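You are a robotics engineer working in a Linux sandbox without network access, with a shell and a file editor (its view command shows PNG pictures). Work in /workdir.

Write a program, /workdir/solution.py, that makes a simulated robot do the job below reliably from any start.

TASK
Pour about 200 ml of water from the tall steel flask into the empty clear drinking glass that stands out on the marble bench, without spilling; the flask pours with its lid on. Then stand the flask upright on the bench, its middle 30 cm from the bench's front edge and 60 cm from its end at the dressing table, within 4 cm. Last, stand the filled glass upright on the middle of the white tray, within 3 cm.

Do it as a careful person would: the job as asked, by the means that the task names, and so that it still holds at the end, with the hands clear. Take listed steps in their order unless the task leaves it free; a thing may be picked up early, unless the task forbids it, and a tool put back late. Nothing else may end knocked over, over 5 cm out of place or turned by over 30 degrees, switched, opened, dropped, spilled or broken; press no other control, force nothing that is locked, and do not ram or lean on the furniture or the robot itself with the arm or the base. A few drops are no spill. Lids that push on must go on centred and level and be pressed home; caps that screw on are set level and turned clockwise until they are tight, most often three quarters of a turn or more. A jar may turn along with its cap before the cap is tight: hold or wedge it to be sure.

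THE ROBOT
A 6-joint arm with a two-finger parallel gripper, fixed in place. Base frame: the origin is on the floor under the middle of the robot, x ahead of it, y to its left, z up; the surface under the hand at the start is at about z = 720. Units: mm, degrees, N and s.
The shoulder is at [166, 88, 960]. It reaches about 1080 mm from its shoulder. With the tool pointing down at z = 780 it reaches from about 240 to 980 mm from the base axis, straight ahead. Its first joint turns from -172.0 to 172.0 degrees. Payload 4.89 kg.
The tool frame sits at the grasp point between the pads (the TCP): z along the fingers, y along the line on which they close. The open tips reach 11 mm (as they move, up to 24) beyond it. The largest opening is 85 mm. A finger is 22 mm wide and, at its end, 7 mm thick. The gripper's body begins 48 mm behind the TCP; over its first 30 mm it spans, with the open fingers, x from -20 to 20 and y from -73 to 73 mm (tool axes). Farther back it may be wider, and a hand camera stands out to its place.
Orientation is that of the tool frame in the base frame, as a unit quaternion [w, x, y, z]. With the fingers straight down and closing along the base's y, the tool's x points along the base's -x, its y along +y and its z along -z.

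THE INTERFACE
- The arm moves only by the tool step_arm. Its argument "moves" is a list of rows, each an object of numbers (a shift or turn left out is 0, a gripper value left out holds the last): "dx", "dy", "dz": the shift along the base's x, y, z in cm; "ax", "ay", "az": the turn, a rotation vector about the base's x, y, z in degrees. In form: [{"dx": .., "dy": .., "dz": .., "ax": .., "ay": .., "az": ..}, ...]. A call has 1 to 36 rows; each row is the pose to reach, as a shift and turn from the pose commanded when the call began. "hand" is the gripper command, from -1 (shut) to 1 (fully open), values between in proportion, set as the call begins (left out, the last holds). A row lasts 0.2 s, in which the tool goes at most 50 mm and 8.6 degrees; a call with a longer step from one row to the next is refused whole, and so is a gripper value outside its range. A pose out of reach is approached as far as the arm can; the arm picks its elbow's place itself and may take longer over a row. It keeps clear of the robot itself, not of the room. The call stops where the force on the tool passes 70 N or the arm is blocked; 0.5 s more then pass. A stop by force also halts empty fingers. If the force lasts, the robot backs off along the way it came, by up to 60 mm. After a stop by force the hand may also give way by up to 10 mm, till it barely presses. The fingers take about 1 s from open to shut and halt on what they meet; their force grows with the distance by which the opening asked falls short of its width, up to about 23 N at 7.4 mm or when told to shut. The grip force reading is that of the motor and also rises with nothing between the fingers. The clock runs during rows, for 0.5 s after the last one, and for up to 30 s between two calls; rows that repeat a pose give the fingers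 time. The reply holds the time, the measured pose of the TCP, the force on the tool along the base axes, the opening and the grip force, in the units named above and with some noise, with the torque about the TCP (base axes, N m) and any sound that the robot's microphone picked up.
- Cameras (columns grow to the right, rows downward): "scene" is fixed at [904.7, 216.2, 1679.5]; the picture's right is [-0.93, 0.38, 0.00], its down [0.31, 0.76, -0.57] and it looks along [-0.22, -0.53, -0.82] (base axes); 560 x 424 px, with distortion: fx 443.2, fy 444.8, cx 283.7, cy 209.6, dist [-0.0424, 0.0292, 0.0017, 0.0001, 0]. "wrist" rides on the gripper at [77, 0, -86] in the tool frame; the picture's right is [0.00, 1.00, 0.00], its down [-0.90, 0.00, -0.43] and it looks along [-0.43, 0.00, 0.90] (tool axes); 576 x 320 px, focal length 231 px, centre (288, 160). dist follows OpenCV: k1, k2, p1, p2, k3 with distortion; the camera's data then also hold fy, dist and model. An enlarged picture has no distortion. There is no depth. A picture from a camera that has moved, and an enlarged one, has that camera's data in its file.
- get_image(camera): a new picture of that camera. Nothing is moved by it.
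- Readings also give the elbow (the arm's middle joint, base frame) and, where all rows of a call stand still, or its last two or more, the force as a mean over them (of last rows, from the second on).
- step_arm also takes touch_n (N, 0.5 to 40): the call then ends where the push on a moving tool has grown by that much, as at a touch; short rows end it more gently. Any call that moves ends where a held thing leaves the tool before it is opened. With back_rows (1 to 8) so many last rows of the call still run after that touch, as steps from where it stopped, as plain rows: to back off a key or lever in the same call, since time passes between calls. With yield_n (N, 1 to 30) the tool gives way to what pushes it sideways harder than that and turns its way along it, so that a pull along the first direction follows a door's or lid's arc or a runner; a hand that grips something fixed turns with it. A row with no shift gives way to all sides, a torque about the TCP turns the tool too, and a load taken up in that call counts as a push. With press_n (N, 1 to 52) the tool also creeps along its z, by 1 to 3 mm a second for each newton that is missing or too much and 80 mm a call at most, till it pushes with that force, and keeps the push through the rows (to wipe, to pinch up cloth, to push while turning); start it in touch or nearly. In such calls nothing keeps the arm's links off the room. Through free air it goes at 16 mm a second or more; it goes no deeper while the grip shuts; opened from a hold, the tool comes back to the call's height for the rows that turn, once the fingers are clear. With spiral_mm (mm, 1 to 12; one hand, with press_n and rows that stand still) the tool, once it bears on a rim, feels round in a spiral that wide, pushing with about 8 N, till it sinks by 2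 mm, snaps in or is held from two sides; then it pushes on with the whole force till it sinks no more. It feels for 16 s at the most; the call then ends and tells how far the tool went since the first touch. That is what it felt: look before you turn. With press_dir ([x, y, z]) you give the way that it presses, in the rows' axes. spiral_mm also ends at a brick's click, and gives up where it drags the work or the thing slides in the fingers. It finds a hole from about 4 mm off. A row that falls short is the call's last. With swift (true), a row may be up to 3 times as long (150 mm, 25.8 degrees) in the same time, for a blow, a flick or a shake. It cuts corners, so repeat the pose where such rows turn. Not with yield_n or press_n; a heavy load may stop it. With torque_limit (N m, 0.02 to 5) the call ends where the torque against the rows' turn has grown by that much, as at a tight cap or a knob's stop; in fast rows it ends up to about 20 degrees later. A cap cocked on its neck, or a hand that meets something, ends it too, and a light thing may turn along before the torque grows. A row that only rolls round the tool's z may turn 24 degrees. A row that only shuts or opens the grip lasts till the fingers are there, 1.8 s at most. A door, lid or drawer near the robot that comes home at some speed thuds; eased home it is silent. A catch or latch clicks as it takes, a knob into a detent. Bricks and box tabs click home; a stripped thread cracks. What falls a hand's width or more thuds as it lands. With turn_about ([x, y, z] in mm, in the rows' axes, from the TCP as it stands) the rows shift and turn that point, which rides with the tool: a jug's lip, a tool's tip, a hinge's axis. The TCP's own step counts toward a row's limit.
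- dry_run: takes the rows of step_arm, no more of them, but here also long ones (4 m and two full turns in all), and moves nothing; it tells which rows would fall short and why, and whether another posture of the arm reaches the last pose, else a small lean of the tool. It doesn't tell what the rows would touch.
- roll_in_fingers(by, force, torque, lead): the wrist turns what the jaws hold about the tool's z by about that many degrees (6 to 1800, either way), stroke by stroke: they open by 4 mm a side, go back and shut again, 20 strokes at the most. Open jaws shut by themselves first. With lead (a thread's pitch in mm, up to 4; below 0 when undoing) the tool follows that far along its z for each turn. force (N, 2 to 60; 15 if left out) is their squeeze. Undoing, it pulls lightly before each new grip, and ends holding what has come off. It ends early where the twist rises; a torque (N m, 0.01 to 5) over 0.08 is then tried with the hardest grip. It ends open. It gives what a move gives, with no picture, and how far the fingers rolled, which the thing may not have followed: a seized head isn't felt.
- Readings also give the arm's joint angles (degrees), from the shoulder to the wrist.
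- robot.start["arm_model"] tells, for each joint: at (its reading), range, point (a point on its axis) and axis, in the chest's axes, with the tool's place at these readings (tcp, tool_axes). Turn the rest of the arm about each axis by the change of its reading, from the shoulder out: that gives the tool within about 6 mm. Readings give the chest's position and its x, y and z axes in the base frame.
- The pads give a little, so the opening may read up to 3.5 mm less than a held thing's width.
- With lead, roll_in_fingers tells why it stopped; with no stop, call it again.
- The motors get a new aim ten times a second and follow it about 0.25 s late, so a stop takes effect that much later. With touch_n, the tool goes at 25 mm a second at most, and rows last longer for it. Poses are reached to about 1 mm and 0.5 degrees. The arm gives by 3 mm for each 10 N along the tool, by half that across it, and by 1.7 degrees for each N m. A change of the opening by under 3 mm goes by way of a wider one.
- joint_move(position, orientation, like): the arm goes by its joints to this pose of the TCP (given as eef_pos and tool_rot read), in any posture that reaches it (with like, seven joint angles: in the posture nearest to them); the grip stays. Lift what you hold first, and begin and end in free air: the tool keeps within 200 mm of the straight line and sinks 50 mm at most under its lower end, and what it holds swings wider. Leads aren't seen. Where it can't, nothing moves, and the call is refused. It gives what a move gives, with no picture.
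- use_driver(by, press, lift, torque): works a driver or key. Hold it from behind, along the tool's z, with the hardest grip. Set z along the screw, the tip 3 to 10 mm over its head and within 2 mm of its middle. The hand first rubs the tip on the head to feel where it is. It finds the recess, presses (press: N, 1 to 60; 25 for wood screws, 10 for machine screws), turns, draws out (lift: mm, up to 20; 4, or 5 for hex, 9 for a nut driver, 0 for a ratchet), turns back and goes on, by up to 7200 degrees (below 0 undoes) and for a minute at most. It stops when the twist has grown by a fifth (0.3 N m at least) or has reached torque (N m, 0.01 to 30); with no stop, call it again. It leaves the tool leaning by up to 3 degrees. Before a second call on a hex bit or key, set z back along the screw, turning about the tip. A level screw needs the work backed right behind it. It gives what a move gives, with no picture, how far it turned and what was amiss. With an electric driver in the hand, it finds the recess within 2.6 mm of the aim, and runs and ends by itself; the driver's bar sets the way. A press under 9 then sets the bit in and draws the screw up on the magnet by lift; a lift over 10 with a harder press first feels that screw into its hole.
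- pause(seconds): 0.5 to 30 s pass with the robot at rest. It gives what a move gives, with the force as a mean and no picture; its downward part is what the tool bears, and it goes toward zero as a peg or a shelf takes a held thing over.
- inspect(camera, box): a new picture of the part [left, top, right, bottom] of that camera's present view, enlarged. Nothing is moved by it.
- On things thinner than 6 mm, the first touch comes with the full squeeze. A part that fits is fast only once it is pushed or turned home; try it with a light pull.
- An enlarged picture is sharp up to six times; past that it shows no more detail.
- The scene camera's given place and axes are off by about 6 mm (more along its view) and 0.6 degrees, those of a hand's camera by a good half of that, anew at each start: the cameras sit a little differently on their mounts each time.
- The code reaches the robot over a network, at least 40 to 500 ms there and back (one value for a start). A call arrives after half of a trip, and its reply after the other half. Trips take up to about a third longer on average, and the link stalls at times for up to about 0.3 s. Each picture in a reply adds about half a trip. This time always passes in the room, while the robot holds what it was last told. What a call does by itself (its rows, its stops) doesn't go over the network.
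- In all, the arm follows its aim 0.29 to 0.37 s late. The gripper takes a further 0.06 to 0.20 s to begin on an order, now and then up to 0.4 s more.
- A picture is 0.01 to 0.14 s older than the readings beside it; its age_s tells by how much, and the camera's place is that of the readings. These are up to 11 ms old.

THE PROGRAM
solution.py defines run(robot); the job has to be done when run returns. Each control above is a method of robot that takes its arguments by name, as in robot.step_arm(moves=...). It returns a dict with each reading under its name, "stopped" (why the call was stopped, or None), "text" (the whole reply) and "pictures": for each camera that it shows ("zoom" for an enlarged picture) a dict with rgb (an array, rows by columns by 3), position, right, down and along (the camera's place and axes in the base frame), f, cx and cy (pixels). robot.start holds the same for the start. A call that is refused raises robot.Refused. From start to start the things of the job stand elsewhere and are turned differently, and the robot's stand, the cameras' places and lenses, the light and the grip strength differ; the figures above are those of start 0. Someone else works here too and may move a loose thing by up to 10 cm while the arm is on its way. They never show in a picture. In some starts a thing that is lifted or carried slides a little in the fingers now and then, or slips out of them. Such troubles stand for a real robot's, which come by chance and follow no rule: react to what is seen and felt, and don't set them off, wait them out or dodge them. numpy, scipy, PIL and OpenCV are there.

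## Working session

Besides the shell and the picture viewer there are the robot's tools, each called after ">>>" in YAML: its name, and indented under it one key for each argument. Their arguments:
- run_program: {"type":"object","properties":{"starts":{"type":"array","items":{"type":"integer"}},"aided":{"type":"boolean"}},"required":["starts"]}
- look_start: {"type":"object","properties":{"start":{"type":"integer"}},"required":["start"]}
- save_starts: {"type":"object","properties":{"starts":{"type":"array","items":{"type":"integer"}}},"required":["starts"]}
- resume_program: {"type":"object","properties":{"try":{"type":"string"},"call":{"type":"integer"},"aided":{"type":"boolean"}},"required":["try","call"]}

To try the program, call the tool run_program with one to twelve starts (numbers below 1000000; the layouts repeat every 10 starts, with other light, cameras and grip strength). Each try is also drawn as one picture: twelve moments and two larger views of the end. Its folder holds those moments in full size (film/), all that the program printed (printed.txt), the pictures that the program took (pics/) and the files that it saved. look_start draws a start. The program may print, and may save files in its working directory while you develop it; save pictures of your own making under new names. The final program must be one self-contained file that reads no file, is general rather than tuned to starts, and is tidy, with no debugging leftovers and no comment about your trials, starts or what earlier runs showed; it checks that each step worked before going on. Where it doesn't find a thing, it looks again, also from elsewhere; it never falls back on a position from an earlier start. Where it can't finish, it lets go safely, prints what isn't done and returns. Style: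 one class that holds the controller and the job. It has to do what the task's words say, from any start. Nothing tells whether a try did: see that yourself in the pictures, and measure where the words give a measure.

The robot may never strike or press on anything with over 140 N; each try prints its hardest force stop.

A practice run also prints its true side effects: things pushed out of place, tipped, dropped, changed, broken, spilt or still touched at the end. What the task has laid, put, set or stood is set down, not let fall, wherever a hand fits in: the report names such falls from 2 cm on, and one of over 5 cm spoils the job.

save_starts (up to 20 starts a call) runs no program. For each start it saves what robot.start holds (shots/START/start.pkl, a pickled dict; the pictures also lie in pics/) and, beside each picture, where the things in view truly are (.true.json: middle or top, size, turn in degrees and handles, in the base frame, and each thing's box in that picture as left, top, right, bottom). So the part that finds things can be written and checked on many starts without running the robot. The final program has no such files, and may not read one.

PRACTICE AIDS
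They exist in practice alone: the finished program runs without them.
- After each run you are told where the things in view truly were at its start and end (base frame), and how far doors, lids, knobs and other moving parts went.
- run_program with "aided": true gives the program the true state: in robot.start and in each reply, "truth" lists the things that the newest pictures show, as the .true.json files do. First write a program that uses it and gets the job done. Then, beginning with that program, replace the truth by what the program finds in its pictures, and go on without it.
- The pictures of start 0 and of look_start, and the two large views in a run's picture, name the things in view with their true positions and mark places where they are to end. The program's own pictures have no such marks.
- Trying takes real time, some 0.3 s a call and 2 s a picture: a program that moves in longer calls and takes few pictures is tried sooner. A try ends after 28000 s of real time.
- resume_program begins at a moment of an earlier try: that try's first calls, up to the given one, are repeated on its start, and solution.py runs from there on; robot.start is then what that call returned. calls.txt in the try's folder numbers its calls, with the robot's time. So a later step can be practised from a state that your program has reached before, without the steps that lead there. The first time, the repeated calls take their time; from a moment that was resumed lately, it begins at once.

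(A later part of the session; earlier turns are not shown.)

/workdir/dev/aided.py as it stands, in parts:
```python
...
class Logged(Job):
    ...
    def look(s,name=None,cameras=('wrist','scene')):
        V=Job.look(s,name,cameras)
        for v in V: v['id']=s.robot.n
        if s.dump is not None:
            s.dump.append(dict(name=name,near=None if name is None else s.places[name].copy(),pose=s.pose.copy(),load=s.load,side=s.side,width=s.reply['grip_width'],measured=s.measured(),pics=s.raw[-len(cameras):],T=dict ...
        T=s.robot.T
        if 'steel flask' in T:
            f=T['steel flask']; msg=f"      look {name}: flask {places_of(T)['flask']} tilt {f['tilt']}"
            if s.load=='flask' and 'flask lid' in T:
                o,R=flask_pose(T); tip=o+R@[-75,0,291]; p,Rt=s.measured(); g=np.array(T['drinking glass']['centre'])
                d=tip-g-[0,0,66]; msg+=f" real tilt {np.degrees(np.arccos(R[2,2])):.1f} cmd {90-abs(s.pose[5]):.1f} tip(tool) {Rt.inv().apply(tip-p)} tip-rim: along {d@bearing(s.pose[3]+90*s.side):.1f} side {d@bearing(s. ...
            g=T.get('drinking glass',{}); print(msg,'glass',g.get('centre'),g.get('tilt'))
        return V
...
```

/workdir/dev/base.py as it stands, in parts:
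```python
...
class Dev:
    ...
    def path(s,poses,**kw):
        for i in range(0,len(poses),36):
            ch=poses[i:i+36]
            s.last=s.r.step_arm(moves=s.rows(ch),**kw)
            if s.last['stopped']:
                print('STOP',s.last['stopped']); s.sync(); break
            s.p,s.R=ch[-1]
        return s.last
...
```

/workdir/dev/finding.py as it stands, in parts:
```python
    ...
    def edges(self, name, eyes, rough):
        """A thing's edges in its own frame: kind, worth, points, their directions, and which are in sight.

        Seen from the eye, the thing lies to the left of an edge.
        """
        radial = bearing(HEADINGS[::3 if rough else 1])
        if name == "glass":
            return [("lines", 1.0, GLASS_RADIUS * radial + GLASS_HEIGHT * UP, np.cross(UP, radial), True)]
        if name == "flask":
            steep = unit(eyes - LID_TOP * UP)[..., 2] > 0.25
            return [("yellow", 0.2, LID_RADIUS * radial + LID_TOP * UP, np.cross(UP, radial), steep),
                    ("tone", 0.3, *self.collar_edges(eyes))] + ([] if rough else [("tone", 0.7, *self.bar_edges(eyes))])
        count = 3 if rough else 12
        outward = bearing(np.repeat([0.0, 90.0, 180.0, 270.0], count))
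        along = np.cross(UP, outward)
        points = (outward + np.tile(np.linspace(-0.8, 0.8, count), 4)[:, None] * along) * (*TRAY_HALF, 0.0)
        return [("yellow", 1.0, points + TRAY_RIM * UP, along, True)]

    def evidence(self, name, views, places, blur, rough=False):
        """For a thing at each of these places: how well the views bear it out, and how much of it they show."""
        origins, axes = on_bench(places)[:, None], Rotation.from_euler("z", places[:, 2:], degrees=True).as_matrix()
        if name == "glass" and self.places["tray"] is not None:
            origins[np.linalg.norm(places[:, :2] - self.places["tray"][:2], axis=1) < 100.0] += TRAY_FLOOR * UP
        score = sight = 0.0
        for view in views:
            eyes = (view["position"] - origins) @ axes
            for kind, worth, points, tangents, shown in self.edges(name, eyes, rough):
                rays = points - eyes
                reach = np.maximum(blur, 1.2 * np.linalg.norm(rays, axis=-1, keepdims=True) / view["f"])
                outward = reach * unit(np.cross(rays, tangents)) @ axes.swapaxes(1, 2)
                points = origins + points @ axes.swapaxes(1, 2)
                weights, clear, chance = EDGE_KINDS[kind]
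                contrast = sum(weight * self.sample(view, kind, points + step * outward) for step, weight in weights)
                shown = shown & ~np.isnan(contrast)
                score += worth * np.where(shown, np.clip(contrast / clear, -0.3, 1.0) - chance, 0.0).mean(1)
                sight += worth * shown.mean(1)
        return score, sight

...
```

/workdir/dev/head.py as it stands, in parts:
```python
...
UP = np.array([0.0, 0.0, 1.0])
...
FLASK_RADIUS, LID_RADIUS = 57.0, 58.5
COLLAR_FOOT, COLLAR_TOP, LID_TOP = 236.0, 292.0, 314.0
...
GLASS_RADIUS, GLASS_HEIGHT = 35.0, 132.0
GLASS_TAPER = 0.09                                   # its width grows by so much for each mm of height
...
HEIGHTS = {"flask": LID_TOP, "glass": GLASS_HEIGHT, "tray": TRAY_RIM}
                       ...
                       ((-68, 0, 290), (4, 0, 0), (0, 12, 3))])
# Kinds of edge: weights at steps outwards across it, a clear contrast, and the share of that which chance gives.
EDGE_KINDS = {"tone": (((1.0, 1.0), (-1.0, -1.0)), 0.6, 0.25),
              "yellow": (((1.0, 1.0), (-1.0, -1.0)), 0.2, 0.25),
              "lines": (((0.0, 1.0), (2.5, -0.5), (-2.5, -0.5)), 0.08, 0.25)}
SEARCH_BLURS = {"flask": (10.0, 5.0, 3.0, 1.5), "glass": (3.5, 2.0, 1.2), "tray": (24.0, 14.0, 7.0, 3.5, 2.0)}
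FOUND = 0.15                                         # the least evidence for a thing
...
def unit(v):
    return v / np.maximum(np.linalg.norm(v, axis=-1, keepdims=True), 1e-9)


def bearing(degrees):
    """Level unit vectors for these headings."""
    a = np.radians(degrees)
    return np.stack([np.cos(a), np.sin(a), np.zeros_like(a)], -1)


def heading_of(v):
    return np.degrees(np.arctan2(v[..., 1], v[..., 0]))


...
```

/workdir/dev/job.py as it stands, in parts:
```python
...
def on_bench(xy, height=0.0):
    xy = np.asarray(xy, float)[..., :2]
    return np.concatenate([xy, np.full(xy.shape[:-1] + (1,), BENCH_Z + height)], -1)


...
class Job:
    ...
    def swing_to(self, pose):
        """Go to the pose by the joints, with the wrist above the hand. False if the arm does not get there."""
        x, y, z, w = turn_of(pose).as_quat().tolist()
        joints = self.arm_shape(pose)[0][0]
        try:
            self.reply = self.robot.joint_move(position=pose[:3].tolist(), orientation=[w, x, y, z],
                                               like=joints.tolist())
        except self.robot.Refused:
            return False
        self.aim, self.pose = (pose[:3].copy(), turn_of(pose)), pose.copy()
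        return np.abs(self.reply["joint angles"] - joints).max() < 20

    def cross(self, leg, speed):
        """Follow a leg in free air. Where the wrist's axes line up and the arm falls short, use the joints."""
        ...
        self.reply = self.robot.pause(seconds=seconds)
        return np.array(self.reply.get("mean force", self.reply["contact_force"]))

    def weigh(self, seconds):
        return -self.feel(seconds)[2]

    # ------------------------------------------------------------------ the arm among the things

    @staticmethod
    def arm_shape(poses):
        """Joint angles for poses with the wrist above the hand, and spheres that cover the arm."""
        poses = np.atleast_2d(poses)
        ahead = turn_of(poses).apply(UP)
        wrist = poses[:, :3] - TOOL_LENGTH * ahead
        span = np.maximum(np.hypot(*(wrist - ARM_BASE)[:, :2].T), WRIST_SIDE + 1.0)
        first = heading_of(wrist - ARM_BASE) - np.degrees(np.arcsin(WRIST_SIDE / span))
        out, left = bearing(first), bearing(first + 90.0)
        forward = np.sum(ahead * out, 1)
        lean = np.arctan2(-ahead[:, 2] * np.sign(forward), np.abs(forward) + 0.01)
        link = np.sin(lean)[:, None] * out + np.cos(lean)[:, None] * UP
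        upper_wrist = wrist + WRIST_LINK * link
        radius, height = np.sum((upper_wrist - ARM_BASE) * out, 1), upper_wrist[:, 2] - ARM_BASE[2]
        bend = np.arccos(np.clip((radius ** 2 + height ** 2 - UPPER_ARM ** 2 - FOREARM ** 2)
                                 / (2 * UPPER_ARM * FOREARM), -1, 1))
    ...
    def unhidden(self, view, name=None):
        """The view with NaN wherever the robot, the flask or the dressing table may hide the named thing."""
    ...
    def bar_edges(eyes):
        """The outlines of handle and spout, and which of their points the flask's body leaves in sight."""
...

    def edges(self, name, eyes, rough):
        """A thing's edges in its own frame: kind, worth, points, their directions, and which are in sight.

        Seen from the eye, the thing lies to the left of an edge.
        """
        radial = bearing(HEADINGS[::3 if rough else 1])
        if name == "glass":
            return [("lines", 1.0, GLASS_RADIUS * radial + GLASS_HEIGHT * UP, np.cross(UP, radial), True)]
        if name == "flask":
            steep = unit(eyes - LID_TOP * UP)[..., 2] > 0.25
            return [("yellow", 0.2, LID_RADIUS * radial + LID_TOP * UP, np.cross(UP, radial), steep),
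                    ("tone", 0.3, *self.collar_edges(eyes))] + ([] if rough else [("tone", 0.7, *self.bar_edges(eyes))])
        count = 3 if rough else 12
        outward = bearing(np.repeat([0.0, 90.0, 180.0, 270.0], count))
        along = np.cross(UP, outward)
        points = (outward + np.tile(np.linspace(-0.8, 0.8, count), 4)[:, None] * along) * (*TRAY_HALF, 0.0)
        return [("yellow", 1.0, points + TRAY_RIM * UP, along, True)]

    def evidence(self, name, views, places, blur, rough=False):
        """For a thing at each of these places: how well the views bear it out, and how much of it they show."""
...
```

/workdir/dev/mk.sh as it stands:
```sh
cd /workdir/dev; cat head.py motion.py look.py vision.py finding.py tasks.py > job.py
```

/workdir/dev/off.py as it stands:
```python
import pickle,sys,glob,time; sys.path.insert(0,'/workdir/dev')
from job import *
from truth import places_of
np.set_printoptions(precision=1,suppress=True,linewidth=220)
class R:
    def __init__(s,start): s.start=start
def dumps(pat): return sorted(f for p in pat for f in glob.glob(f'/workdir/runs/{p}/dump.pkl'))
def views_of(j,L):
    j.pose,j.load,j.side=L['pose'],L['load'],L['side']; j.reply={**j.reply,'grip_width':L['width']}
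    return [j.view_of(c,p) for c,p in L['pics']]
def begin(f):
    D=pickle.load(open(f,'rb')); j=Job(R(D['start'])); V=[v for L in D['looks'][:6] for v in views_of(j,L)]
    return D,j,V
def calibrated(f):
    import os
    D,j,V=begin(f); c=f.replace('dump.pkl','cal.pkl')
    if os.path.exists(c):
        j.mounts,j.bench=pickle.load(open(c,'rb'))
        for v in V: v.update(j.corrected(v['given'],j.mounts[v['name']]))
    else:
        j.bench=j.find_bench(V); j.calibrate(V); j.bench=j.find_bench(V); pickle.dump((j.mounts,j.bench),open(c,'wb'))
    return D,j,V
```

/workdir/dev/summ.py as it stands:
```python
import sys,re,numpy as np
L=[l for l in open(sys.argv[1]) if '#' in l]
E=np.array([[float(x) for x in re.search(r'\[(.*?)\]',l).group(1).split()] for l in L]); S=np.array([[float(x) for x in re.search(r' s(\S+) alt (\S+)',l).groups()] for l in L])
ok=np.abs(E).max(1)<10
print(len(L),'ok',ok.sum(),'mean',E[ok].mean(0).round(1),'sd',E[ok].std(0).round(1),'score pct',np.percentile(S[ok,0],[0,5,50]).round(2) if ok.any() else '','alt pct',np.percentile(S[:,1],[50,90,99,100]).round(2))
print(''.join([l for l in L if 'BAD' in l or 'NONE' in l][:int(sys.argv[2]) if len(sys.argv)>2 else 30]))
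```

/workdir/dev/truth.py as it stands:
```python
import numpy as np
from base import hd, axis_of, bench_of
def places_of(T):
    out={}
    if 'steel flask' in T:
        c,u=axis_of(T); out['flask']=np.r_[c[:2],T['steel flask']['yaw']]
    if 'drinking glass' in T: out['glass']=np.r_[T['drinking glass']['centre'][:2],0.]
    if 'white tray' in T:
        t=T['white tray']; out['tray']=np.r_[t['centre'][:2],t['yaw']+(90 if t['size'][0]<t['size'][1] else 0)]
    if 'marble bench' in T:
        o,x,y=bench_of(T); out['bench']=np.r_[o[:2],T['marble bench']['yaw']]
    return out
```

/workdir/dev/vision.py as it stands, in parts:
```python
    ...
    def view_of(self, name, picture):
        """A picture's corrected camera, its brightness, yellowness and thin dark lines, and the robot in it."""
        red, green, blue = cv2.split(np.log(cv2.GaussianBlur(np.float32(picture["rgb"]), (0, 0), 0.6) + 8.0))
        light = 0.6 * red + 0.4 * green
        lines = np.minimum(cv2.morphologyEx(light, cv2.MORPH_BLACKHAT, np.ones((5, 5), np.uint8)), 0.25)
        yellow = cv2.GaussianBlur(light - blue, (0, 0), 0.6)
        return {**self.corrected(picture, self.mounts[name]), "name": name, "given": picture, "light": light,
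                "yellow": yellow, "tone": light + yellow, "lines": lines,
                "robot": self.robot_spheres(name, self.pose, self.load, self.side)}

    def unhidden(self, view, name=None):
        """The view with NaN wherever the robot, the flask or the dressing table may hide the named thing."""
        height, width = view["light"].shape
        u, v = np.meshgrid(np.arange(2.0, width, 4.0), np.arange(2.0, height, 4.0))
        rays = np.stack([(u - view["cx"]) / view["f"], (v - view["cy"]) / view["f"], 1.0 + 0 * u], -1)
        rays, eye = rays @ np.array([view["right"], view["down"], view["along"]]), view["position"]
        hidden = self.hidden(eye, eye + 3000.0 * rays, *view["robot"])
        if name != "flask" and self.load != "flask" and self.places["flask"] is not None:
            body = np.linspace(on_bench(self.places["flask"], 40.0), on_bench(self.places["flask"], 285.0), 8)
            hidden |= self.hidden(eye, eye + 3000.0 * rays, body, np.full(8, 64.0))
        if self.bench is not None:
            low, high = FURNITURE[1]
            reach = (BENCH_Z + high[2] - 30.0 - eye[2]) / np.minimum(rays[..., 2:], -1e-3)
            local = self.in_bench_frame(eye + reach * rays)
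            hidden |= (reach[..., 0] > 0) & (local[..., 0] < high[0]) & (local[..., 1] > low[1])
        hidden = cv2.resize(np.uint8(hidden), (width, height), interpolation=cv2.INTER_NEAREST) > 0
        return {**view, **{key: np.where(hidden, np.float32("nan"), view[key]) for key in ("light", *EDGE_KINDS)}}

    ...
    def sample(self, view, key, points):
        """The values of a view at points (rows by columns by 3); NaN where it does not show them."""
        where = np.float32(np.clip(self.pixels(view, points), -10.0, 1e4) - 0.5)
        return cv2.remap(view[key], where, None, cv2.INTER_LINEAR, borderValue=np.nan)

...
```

View /tmp/a.png

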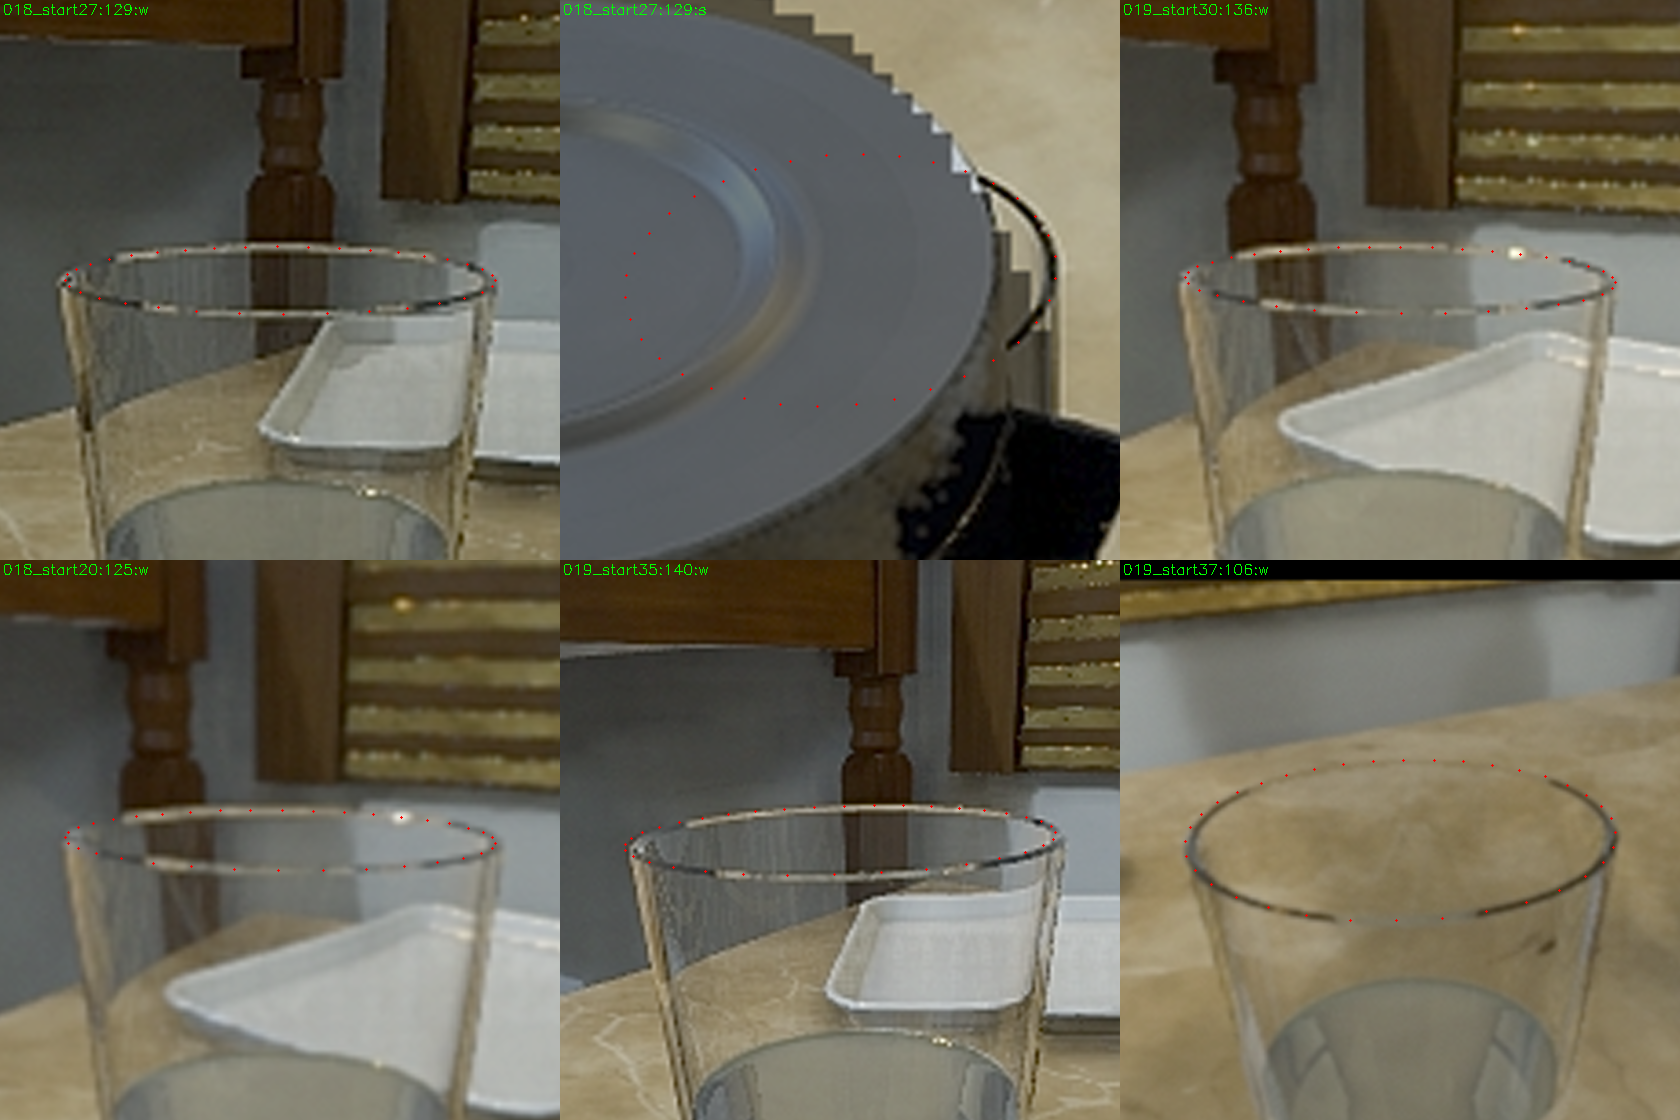

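```bash
cd /workdir/dev && python - <<'E'
h=open('head.py').read()
a=h.index("# Kinds of edge"); b=h.index('SEARCH_BLURS')
h=h[:a]+'''CLEAR_CONTRAST = {"tone": 0.6, "yellow": 0.2, "light": 0.08}       # of an edge, by what it shows in
CHANCE = 0.25                                        # the share of that which any texture may give
'''+h[b:]
open('head.py','w').write(h)
v=open('vision.py').read()
v=v.replace('''        lines = np.minimum(cv2.morphologyEx(light, cv2.MORPH_BLACKHAT, np.ones((5, 5), np.uint8)), 0.25)
''','').replace(' "lines": lines,\n','\n').replace('for key in ("light", *EDGE_KINDS)}}','for key in CLEAR_CONTRAST}}')
open('vision.py','w').write(v)
v=open('finding.py').read()
v=v.replace('[("lines", 1.0','[("light", 1.0')
a=v.index("                weights, clear, chance"); b=v.index("                sight += worth")
v=v[:a]+'''                if kind == "light":                  # a thin line: dark, but from the side it may also shine
                    inner, on, outer = (self.sample(view, kind, points + step * outward) for step in (-2.0, 0.0, 2.0))
                    shine = (on - np.maximum(inner, outer)) * (unit(rays)[..., 2] > -0.4)
                    contrast = np.maximum(np.minimum(inner, outer) - on, shine)
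                else:
                    contrast = self.sample(view, kind, points + outward) - self.sample(view, kind, points - outward)
                shown = shown & ~np.isnan(contrast)
                strength = np.clip(contrast / CLEAR_CONTRAST[kind], -0.3, 1.0)
                score += worth * np.where(shown, strength - CHANCE, 0.0).mean(1)
'''+v[b:]
open('finding.py','w').write(v)
E
sh mk.sh;  (python t_near.py glass 95 '019*' '018*' > /tmp/o1 & python t_near.py glass 300 '019*' '018*' >/tmp/o2; wait; python summ.py /tmp/o1; python summ.py /tmp/o2 0; grep -E " z(7|8)[0-9][0-9] " /tmp/o1 | awk '{print $1,$2,$3,$(NF-2),$(NF-1)}' | paste - - -; grep -v NONE /tmp/o2)
```

```text
182 ok 181 mean [0.1 0.  0. ] sd [1.  0.9 0. ] score pct [0.23 0.43 0.69] alt pct [-0.01  0.06  0.35  0.52]
018_start27 #132 z800  [180.9 -57.6   0. ] s0.35 alt 0.35 0.57/1.00 -0.19/1.00 0.1s BAD 

182 ok 0 mean [nan nan nan] sd [nan nan nan] score pct  alt pct [0.   0.15 0.65 0.71]

018_start20 #125 z800 0.46/1.00 0.72/1.00	018_start20 #128 z800 0.49/1.00 0.72/1.00	018_start21 #126 z810 0.75/1.00 0.74/1.00
018_start21 #129 z801 0.69/1.00 0.67/0.89	018_start21 #162 z810 0.72/1.00 0.75/1.00	018_start21 #165 z801 0.68/1.00 0.66/0.89
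018_start22 #163 z810 0.52/1.00 0.69/1.00	018_start22 #166 z801 0.52/1.00 0.53/0.86	018_start23 #121 z800 0.40/1.00 0.67/1.00
018_start23 #124 z800 0.51/1.00 0.68/1.00	018_start24 #115 z810 0.18/0.61 0.60/1.00	018_start24 #118 z801 0.15/0.61 0.57/0.83
018_start27 #129 z800 0.50/1.00 0.12/0.17	018_start27 #132 z800 -0.19/1.00 0.1s	018_start28 #107 z810 0.52/1.00 0.60/1.00
018_start28 #110 z801 0.49/1.00 0.55/0.86	018_start29 #149 z810 0.15/0.53 0.61/0.86	018_start29 #152 z801 0.16/0.53 0.49/0.81
019_start30 #136 z800 0.49/1.00 0.70/1.00	019_start30 #139 z800 0.56/1.00 0.75/1.00	019_start31 #127 z810 0.30/1.00 0.75/1.00
019_start31 #130 z801 0.36/1.00 0.69/0.97	019_start32 #126 z810 0.68/1.00 0.73/1.00	019_start32 #129 z801 0.50/1.00 0.60/0.81
019_start34 #107 z810 0.19/0.58 0.46/0.75	019_start34 #110 z801 0.16/0.58 0.41/0.58	019_start35 #137 z800 0.35/1.00 0.75/1.00
019_start35 #140 z800 0.35/1.00 0.75/1.00	019_start36 #154 z810 0.17/1.00 0.69/1.00	019_start36 #157 z801 0.35/1.00 0.54/0.83
019_start37 #103 z810 0.53/1.00 0.44/0.58	019_start37 #106 z801 0.45/1.00 0.23/0.42	019_start38 #113 z810 0.32/1.00 0.70/1.00
019_start38 #116 z801 0.43/1.00 0.57/0.86	019_start39 #119 z810 0.58/1.00 0.72/1.00	019_start39 #122 z801 0.62/1.00 0.72/1.00
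018_start20 #125 z800  [ 310.7 -210.8    0. ] s0.71 alt 0.71 0.75/1.00 0.00/0.00 0.1s BAD 
018_start21 #126 z810  [  92.5 -345.     0. ] s0.49 alt 0.49 0.53/1.00 0.00/0.00 0.1s BAD 
018_start21 #200 z1190  [218.  177.2   0. ] s0.16 alt 0.16 0.20/1.00 0.00/0.00 0.1s BAD 
018_start24 #115 z810  [336.5  42.3   0. ] s0.55 alt 0.55 0.59/1.00 0.00/0.00 0.1s BAD 
018_start27 #132 z800  [299.4  57.9   0. ] s0.40 alt 0.40 0.44/1.00 0.00/0.00 0.1s BAD 
018_start27 #211 z1190  [ 349.1 -131.8    0. ] s0.19 alt 0.19 0.23/1.00 0.00/0.00 0.1s BAD 
018_start28 #107 z810  [ 264.1 -154.6    0. ] s0.16 alt 0.16 0.24/0.61 -0.05/0.28 0.1s BAD 
018_start28 #110 z801  [ 192.8 -192.7    0. ] s0.34 alt 0.34 0.45/0.92 -0.07/0.33 0.1s BAD 
018_start29 #152 z801  [249.2 146.1   0. ] s0.57 alt 0.57 0.61/1.00 0.00/0.00 0.1s BAD 
019_start30 #136 z800  [ 255.9 -290.6    0. ] s0.71 alt 0.71 0.75/1.00 0.00/0.00 0.1s BAD 
019_start30 #139 z800  [ 310.  -267.6    0. ] s0.63 alt 0.63 0.67/1.00 0.00/0.00 0.1s BAD 
019_start30 #180 z1190  [ 50.8 349.3   0. ] s0.17 alt 0.17 0.21/0.53 0.00/0.00 0.1s BAD 
019_start31 #127 z810  [ 180.6 -217.9    0. ] s0.54 alt 0.54 0.58/1.00 0.00/0.00 0.1s BAD 
019_start32 #126 z810  [ 239.9 -164.5    0. ] s0.55 alt 0.55 0.59/1.00 0.00/0.00 0.1s BAD 
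019_start32 #165 z1190  [ 249.9 -229.1    0. ] s0.19 alt 0.19 0.23/1.00 0.00/0.00 0.1s BAD 
019_start37 #103 z810  [282.7 109.5   0. ] s0.53 alt 0.53 0.54/1.00 0.00/0.00 0.1s BAD 
019_start38 #113 z810  [ 256.4 -159.7    0. ] s0.60 alt 0.60 0.64/1.00 0.00/0.00 0.1s BAD /workdir/dev/summ.py:5: RuntimeWarning: Mean of empty slice.
  print(len(L),'ok',ok.sum(),'mean',E[ok].mean(0).round(1),'sd',E[ok].std(0).round(1),'score pct',np.percentile(S[ok,0],[0,5,50]).round(2) if ok.any() else '','alt pct',np.percentile(S[:,1],[50,90,99,100]).round(2))
numpy/_core/_methods.py:136: RuntimeWarning: invalid value encountered in divide
  ret = um.true_divide(
numpy/_core/_methods.py:222: RuntimeWarning: Degrees of freedom <= 0 for slice
  ret = _var(a, axis=axis, dtype=dtype, out=out, ddof=ddof,
numpy/_core/_methods.py:180: RuntimeWarning: invalid value encountered in divide
  arrmean = um.true_divide(arrmean, div, out=arrmean,
numpy/_core/_methods.py:211: RuntimeWarning: invalid value encountered in divide
  ret = um.true_divide(
```

```bash
cd /workdir/dev && python - <<'E'
v=open('finding.py').read()
a=v.index("    @staticmethod\n    def collar_edges"); b=v.index("    def edges(")
v=v[:a]+'''    @staticmethod
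    def side_edges(eyes, heights, radii):
        """The two sides of something round that stands upright."""
        ways, heights, radii = np.repeat([1.0, -1.0], len(heights)), np.tile(heights, 2), np.resize(radii, 2 * len(heights))
        aside = np.degrees(np.arccos(np.minimum(radii / np.linalg.norm(eyes[..., :2], axis=-1), 1.0)))
        return radii[:, None] * bearing(heading_of(eyes) + ways * aside) + heights[:, None] * UP, ways[:, None] * UP

'''+v[b:]
a=v.index("        if name == \"glass\":\n            return [("); b=v.index("        count = 3 if rough")
v=v[:a]+'''        steep = unit(eyes - HEIGHTS.get(name) * UP)[..., 2] > 0.4
        if name == "glass":
            heights = np.linspace(88.0, 124.0, 6)
            wall = self.side_edges(eyes, heights, GLASS_RADIUS - WALL - (GLASS_HEIGHT - heights) * GLASS_TAPER / 2)
            return [("light", np.where(steep[:, 0], 1.0, 0.5), GLASS_RADIUS * radial + GLASS_HEIGHT * UP, np.cross(UP, radial), True)] + (
                [] if steep.all() else [("light", 0.5, *wall, ~steep)])
        if name == "flask":
            front = bearing(heading_of(eyes) + np.linspace(-55.0, 55.0, 10))
            collar = np.linspace(COLLAR_FOOT + 7.0, COLLAR_TOP - 7.0, 5)
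            edges = [("yellow", 0.2, LID_RADIUS * radial + LID_TOP * UP, np.cross(UP, radial), steep),
                     ("tone", 0.15, FLASK_RADIUS * front + COLLAR_FOOT * UP, np.cross(UP, front), True),
                     ("tone", 0.15, *self.side_edges(eyes, collar, FLASK_RADIUS), True)]
            return edges if rough else edges + [("tone", 0.7, *self.bar_edges(eyes))]
'''+v[b:]
open('finding.py','w').write(v)
h=open('head.py').read()
h=h.replace('CHANCE =','WALL = 0.5\nCHANCE =')
open('head.py','w').write(h)
E
sh mk.sh; cat > /tmp/w.py <<'E'
import sys; sys.path.insert(0,'/workdir/dev')
from off import *
import job
data=[]
for f in dumps(['019*','018*']):
    D,j,V=calibrated(f)
    for L in D['looks'][6:]:
        if L['name']!='glass' or L['pose'][2]>850: continue
        T=places_of(L['T']); j.places={n:T[n] for n in j.places}
        data.append((j.unhidden(views_of(j,L)[0],'glass'),T['glass']))
j.places['tray']=None
for w in (-2,-1,-.5,0,.5,1,1.5,2,3):
    job.WALL=w; s=[j.evidence('glass',[u],p+np.array([[x,y,0] for x in(-1,0,1) for y in (-1,0,1)]),1.2)[0].max() for u,p in data]
    print(w,np.round(np.percentile(s,[0,10,50,90]),2).tolist())
E
python /tmp/w.py
```

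```text
-2 [0.04, 0.06, 0.17, 0.25]
-1 [0.02, 0.06, 0.23, 0.32]
-0.5 [0.02, 0.07, 0.27, 0.36]
0 [0.01, 0.08, 0.3, 0.43]
0.5 [0.06, 0.09, 0.37, 0.49]
1 [0.06, 0.1, 0.42, 0.58]
1.5 [0.03, 0.13, 0.45, 0.59]
2 [0.01, 0.14, 0.39, 0.53]
3 [0.05, 0.14, 0.32, 0.42]
```

```bash
cd /workdir/dev && cat > /tmp/w.py <<'E'
import sys; sys.path.insert(0,'/workdir/dev')
from off import *
import job,re
for f in dumps(['019*','018*']):
    D,j,V=calibrated(f)
    Ls=[L for L in D['looks'][6:] if L['name']=='glass' and L['pose'][2]<850]
    if not Ls: continue
    L=Ls[-1]; T=places_of(L['T']); j.places={n:T[n] for n in j.places}; v=views_of(j,L)[0]; o=on_bench(T['glass']); eye=(v['position']-o)[None,None]
    hs=np.linspace(20,70,8); out=[]
    for w in (1,2,3,4):
        p,t=j.side_edges(eye,hs,35-w-(132-hs)*.045); n=2*unit(np.cross(p-eye,t)); c=j.sample(v,'yellow',o+p+n)-j.sample(v,'yellow',o+p-n); out.append(np.median(c))
    # water level: far rim of the disc by yellow, near rim by light
    H=np.arange(60,100,.5); a=heading_of(eye[0,0]); r=35-2-(132-H)*.045
    def arc(key,mid):
        P=o+r[:,None,None]*bearing(a+mid+np.linspace(-50,50,21))+H[:,None,None]*UP
        return np.nanmean(np.clip(j.sample(v,key,P+1.5*UP)-j.sample(v,key,P-1.5*UP),-.3,.3),1)
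    far=arc('tone',180); near=-arc('light',0)
    txt=open(f.replace('dump.pkl','printed.txt')).read()
    print(f.split('/')[3],np.round(out,2).tolist(),'far',H[far.argmax()],round(far.max(),2),'near',H[near.argmax()],round(near.max(),2),re.findall(r'Done: (\d+)',txt), {k:x for k,x in L['T']['drinking glass'].items() if k not in('name','box','centre','yaw','tilt')})
E
python /tmp/w.py
```

```text
018_start20 [0.07000000029802322, 0.03999999910593033, 0.019999999552965164, 0.0] far 83.5 0.1 near 83.0 0.25 ['189'] {'size': [71.0, 71.0, 132.0], 'foot_top_z': [720.0, 852.0]}
018_start21 [0.05999999865889549, 0.05000000074505806, 0.029999999329447746, 0.019999999552965164] far 87.0 0.28 near 85.5 0.25 ['202'] {'size': [71.0, 71.0, 132.0], 'foot_top_z': [720.0, 852.0]}
018_start22 [0.10000000149011612, 0.07000000029802322, 0.029999999329447746, -0.0] far 90.0 0.3 near 90.0 0.14 ['208'] {'size': [71.0, 71.0, 132.0], 'foot_top_z': [720.0, 852.0]}
018_start23 [0.07000000029802322, -0.0, -0.05000000074505806, -0.009999999776482582] far 90.0 0.3 near 90.5 0.19 ['211'] {'size': [71.0, 71.0, 132.0], 'foot_top_z': [720.0, 852.0]}
018_start24 [0.12999999523162842, 0.14000000059604645, 0.10999999940395355, 0.07999999821186066] far 87.5 0.3 near 85.5 0.26 ['195'] {'size': [71.0, 71.0, 132.0], 'foot_top_z': [720.0, 852.0]}
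018_start27 [0.09000000357627869, 0.05000000074505806, 0.009999999776482582, -0.019999999552965164] far 85.5 0.29 near 85.0 0.24 ['199'] {'size': [71.0, 71.0, 132.0], 'foot_top_z': [720.0, 852.0]}
018_start28 [0.09000000357627869, 0.07000000029802322, 0.03999999910593033, 0.019999999552965164] far 84.5 0.19 near 82.0 0.26 ['193'] {'size': [71.0, 71.0, 132.0], 'foot_top_z': [720.0, 852.0]}
018_start29 [0.1599999964237213, 0.1599999964237213, 0.14000000059604645, 0.09000000357627869] far 84.0 0.22 near 82.0 0.23 ['193'] {'size': [71.0, 71.0, 132.0], 'foot_top_z': [720.0, 852.0]}
019_start30 [0.09000000357627869, 0.03999999910593033, 0.019999999552965164, 0.009999999776482582] far 88.5 0.14 near 87.0 0.26 ['194'] {'size': [71.0, 71.0, 132.0], 'foot_top_z': [720.0, 852.0]}
019_start31 [0.019999999552965164, 0.009999999776482582, -0.029999999329447746, -0.029999999329447746] far 84.0 0.3 near 82.5 0.26 ['193'] {'size': [71.0, 71.0, 132.0], 'foot_top_z': [720.0, 852.0]}
019_start32 [0.09000000357627869, 0.05000000074505806, -0.009999999776482582, 0.0] far 87.0 0.21 near 86.0 0.23 ['196'] {'size': [71.0, 71.0, 132.0], 'foot_top_z': [720.0, 852.0]}
019_start34 [0.07000000029802322, 0.019999999552965164, -0.009999999776482582, -0.009999999776482582] far 87.5 0.24 near 85.5 0.23 ['204'] {'size': [71.0, 71.0, 132.0], 'foot_top_z': [720.0, 852.0]}
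019_start35 [0.10999999940395355, 0.05999999865889549, -0.009999999776482582, -0.009999999776482582] far 90.5 0.16 near 83.5 0.26 ['203'] {'size': [71.0, 71.0, 132.0], 'foot_top_z': [720.0, 852.0]}
019_start36 [0.1599999964237213, 0.10999999940395355, 0.05999999865889549, -0.009999999776482582] far 82.5 0.13 near 80.0 0.29 ['192'] {'size': [71.0, 71.0, 132.0], 'foot_top_z': [720.0, 852.0]}
019_start37 [0.1899999976158142, 0.12999999523162842, 0.07999999821186066, 0.03999999910593033] far 84.5 0.3 near 83.0 0.27 ['189'] {'size': [71.0, 71.0, 132.0], 'foot_top_z': [720.0, 852.0]}
019_start38 [0.07999999821186066, 0.07000000029802322, 0.03999999910593033, 0.029999999329447746] far 87.0 0.19 near 85.5 0.24 ['206'] {'size': [71.0, 71.0, 132.0], 'foot_top_z': [720.0, 852.0]}
019_start39 [0.10000000149011612, -0.09000000357627869, -0.14000000059604645, -0.10999999940395355] far 86.0 0.3 near 85.0 0.19 ['194'] {'size': [71.0, 71.0, 132.0], 'foot_top_z': [720.0, 852.0]}
```

```bash
cd /workdir/dev && sed -i 's/^WALL = 0.5/WALL = 1.3/' head.py && sed -i 's/np.where(steep\[:, 0\], 1.0, 0.5)/np.where(steep[:, 0], 1.0, 0.6)/' finding.py && sh mk.sh;  (python t_near.py glass 5 '019*' '018*' > /tmp/o1 & python t_near.py glass 300 '019*' '018*' >/tmp/o2; wait; python summ.py /tmp/o1; python summ.py /tmp/o2 0 2>/dev/null; grep -E " z(7|8)[0-9][0-9] " /tmp/o1 | sed 's/\[.*\]//' | awk '{print $1,$2,$6,$7,$8}' | paste - - -; grep -v NONE /tmp/o2)
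```

```text
182 ok 182 mean [0.1 0.1 0. ] sd [1.  0.9 0. ] score pct [0.26 0.47 0.72] alt pct [-0.03  0.04  0.13  0.15]

182 ok 0 mean [nan nan nan] sd [nan nan nan] score pct  alt pct [0.   0.14 0.34 0.47]

018_start20 #125 -0.07 0.48/1.10 0.72/1.00	018_start20 #128 0.12 0.55/1.10 0.72/1.00	018_start21 #126 0.03 0.73/1.10 0.75/1.00
018_start21 #129 0.04 0.71/1.10 0.67/0.89	018_start21 #162 -0.06 0.73/1.10 0.75/1.00	018_start21 #165 -0.03 0.69/1.10 0.67/0.89
018_start22 #163 -0.05 0.50/1.10 0.74/1.00	018_start22 #166 -0.07 0.33/1.10 0.60/0.86	018_start23 #121 -0.03 0.41/1.10 0.74/1.00
018_start23 #124 -0.04 0.51/1.10 0.67/1.00	018_start24 #115 -0.02 -0.03/0.70 0.75/1.00	018_start24 #118 -0.05 0.12/0.74 0.59/0.83
018_start27 #129 0.07 0.52/1.10 0.12/0.17	018_start27 #132 0.15 0.53/1.10 0.10/0.14	018_start28 #107 -0.07 0.47/1.10 0.65/1.00
018_start28 #110 0.02 0.46/1.10 0.57/0.89	018_start29 #149 -0.03 0.13/0.57 0.50/0.86	018_start29 #152 -0.07 0.14/0.57 0.45/0.81
019_start30 #136 0.03 0.60/1.10 0.75/1.00	019_start30 #139 0.01 0.57/1.10 0.74/1.00	019_start31 #127 0.04 0.48/1.10 0.64/1.00
019_start31 #130 0.01 0.43/1.10 0.70/1.00	019_start32 #126 -0.01 0.59/1.10 0.73/1.00	019_start32 #129 0.00 0.63/1.10 0.51/0.83
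019_start34 #107 -0.03 -0.01/0.68 0.50/0.75	019_start34 #110 -0.07 0.07/0.68 0.38/0.58	019_start35 #137 0.06 0.20/1.10 0.66/1.00
019_start35 #140 0.11 0.24/1.10 0.75/1.00	019_start36 #154 -0.06 0.34/1.10 0.67/1.00	019_start36 #157 0.04 0.35/1.10 0.54/0.83
019_start37 #103 0.06 0.48/1.10 0.42/0.58	019_start37 #106 -0.02 0.38/1.10 0.20/0.42	019_start38 #113 -0.05 0.39/1.10 0.69/1.00
019_start38 #116 0.08 0.36/1.10 0.61/0.86	019_start39 #119 -0.09 0.55/1.10 0.72/1.00	019_start39 #122 -0.02 0.53/1.10 0.72/1.00
018_start20 #125 z800  [ 240.8 -264.5    0. ] s0.43 alt 0.43 0.47/1.10 0.00/0.00 0.2s BAD 
018_start21 #126 z810  [  94.6 -336.3    0. ] s0.17 alt 0.17 0.21/1.10 0.00/0.00 0.2s BAD 
018_start21 #200 z1190  [218.  177.2   0. ] s0.16 alt 0.16 0.20/1.00 0.00/0.00 0.1s BAD 
018_start24 #115 z810  [333.8  21.8   0. ] s0.18 alt 0.18 0.22/1.10 0.00/0.00 0.1s BAD 
018_start27 #132 z800  [296.   81.8   0. ] s0.22 alt 0.22 0.26/1.10 0.00/0.00 0.1s BAD 
018_start27 #211 z1190  [ 349.1 -131.8    0. ] s0.19 alt 0.19 0.23/1.00 0.00/0.00 0.1s BAD 
018_start29 #152 z801  [255.5 140.3   0. ] s0.18 alt 0.18 0.23/1.10 -0.02/0.08 0.1s BAD 
019_start30 #136 z800  [ 327.  -247.2    0. ] s0.47 alt 0.47 0.51/1.10 0.00/0.00 0.2s BAD 
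019_start30 #139 z800  [ 297.3 -281.7    0. ] s0.32 alt 0.32 0.36/1.10 0.00/0.00 0.2s BAD 
019_start30 #180 z1190  [ 50.8 349.3   0. ] s0.17 alt 0.17 0.21/0.53 0.00/0.00 0.1s BAD 
019_start31 #127 z810  [ 182.  -217.3    0. ] s0.19 alt 0.19 0.23/1.10 0.00/0.00 0.2s BAD 
019_start32 #126 z810  [ 262.2 -222.6    0. ] s0.20 alt 0.20 0.24/1.10 0.00/0.00 0.3s BAD 
019_start32 #165 z1190  [ 249.9 -229.1    0. ] s0.19 alt 0.19 0.23/1.00 0.00/0.00 0.1s BAD 
019_start37 #103 z810  [318.2 128.8   0. ] s0.20 alt 0.20 0.24/1.10 0.00/0.00 0.1s BAD 
019_start38 #113 z810  [ 179.  -243.5    0. ] s0.24 alt 0.24 0.28/1.10 0.00/0.00 0.1s BAD 
```

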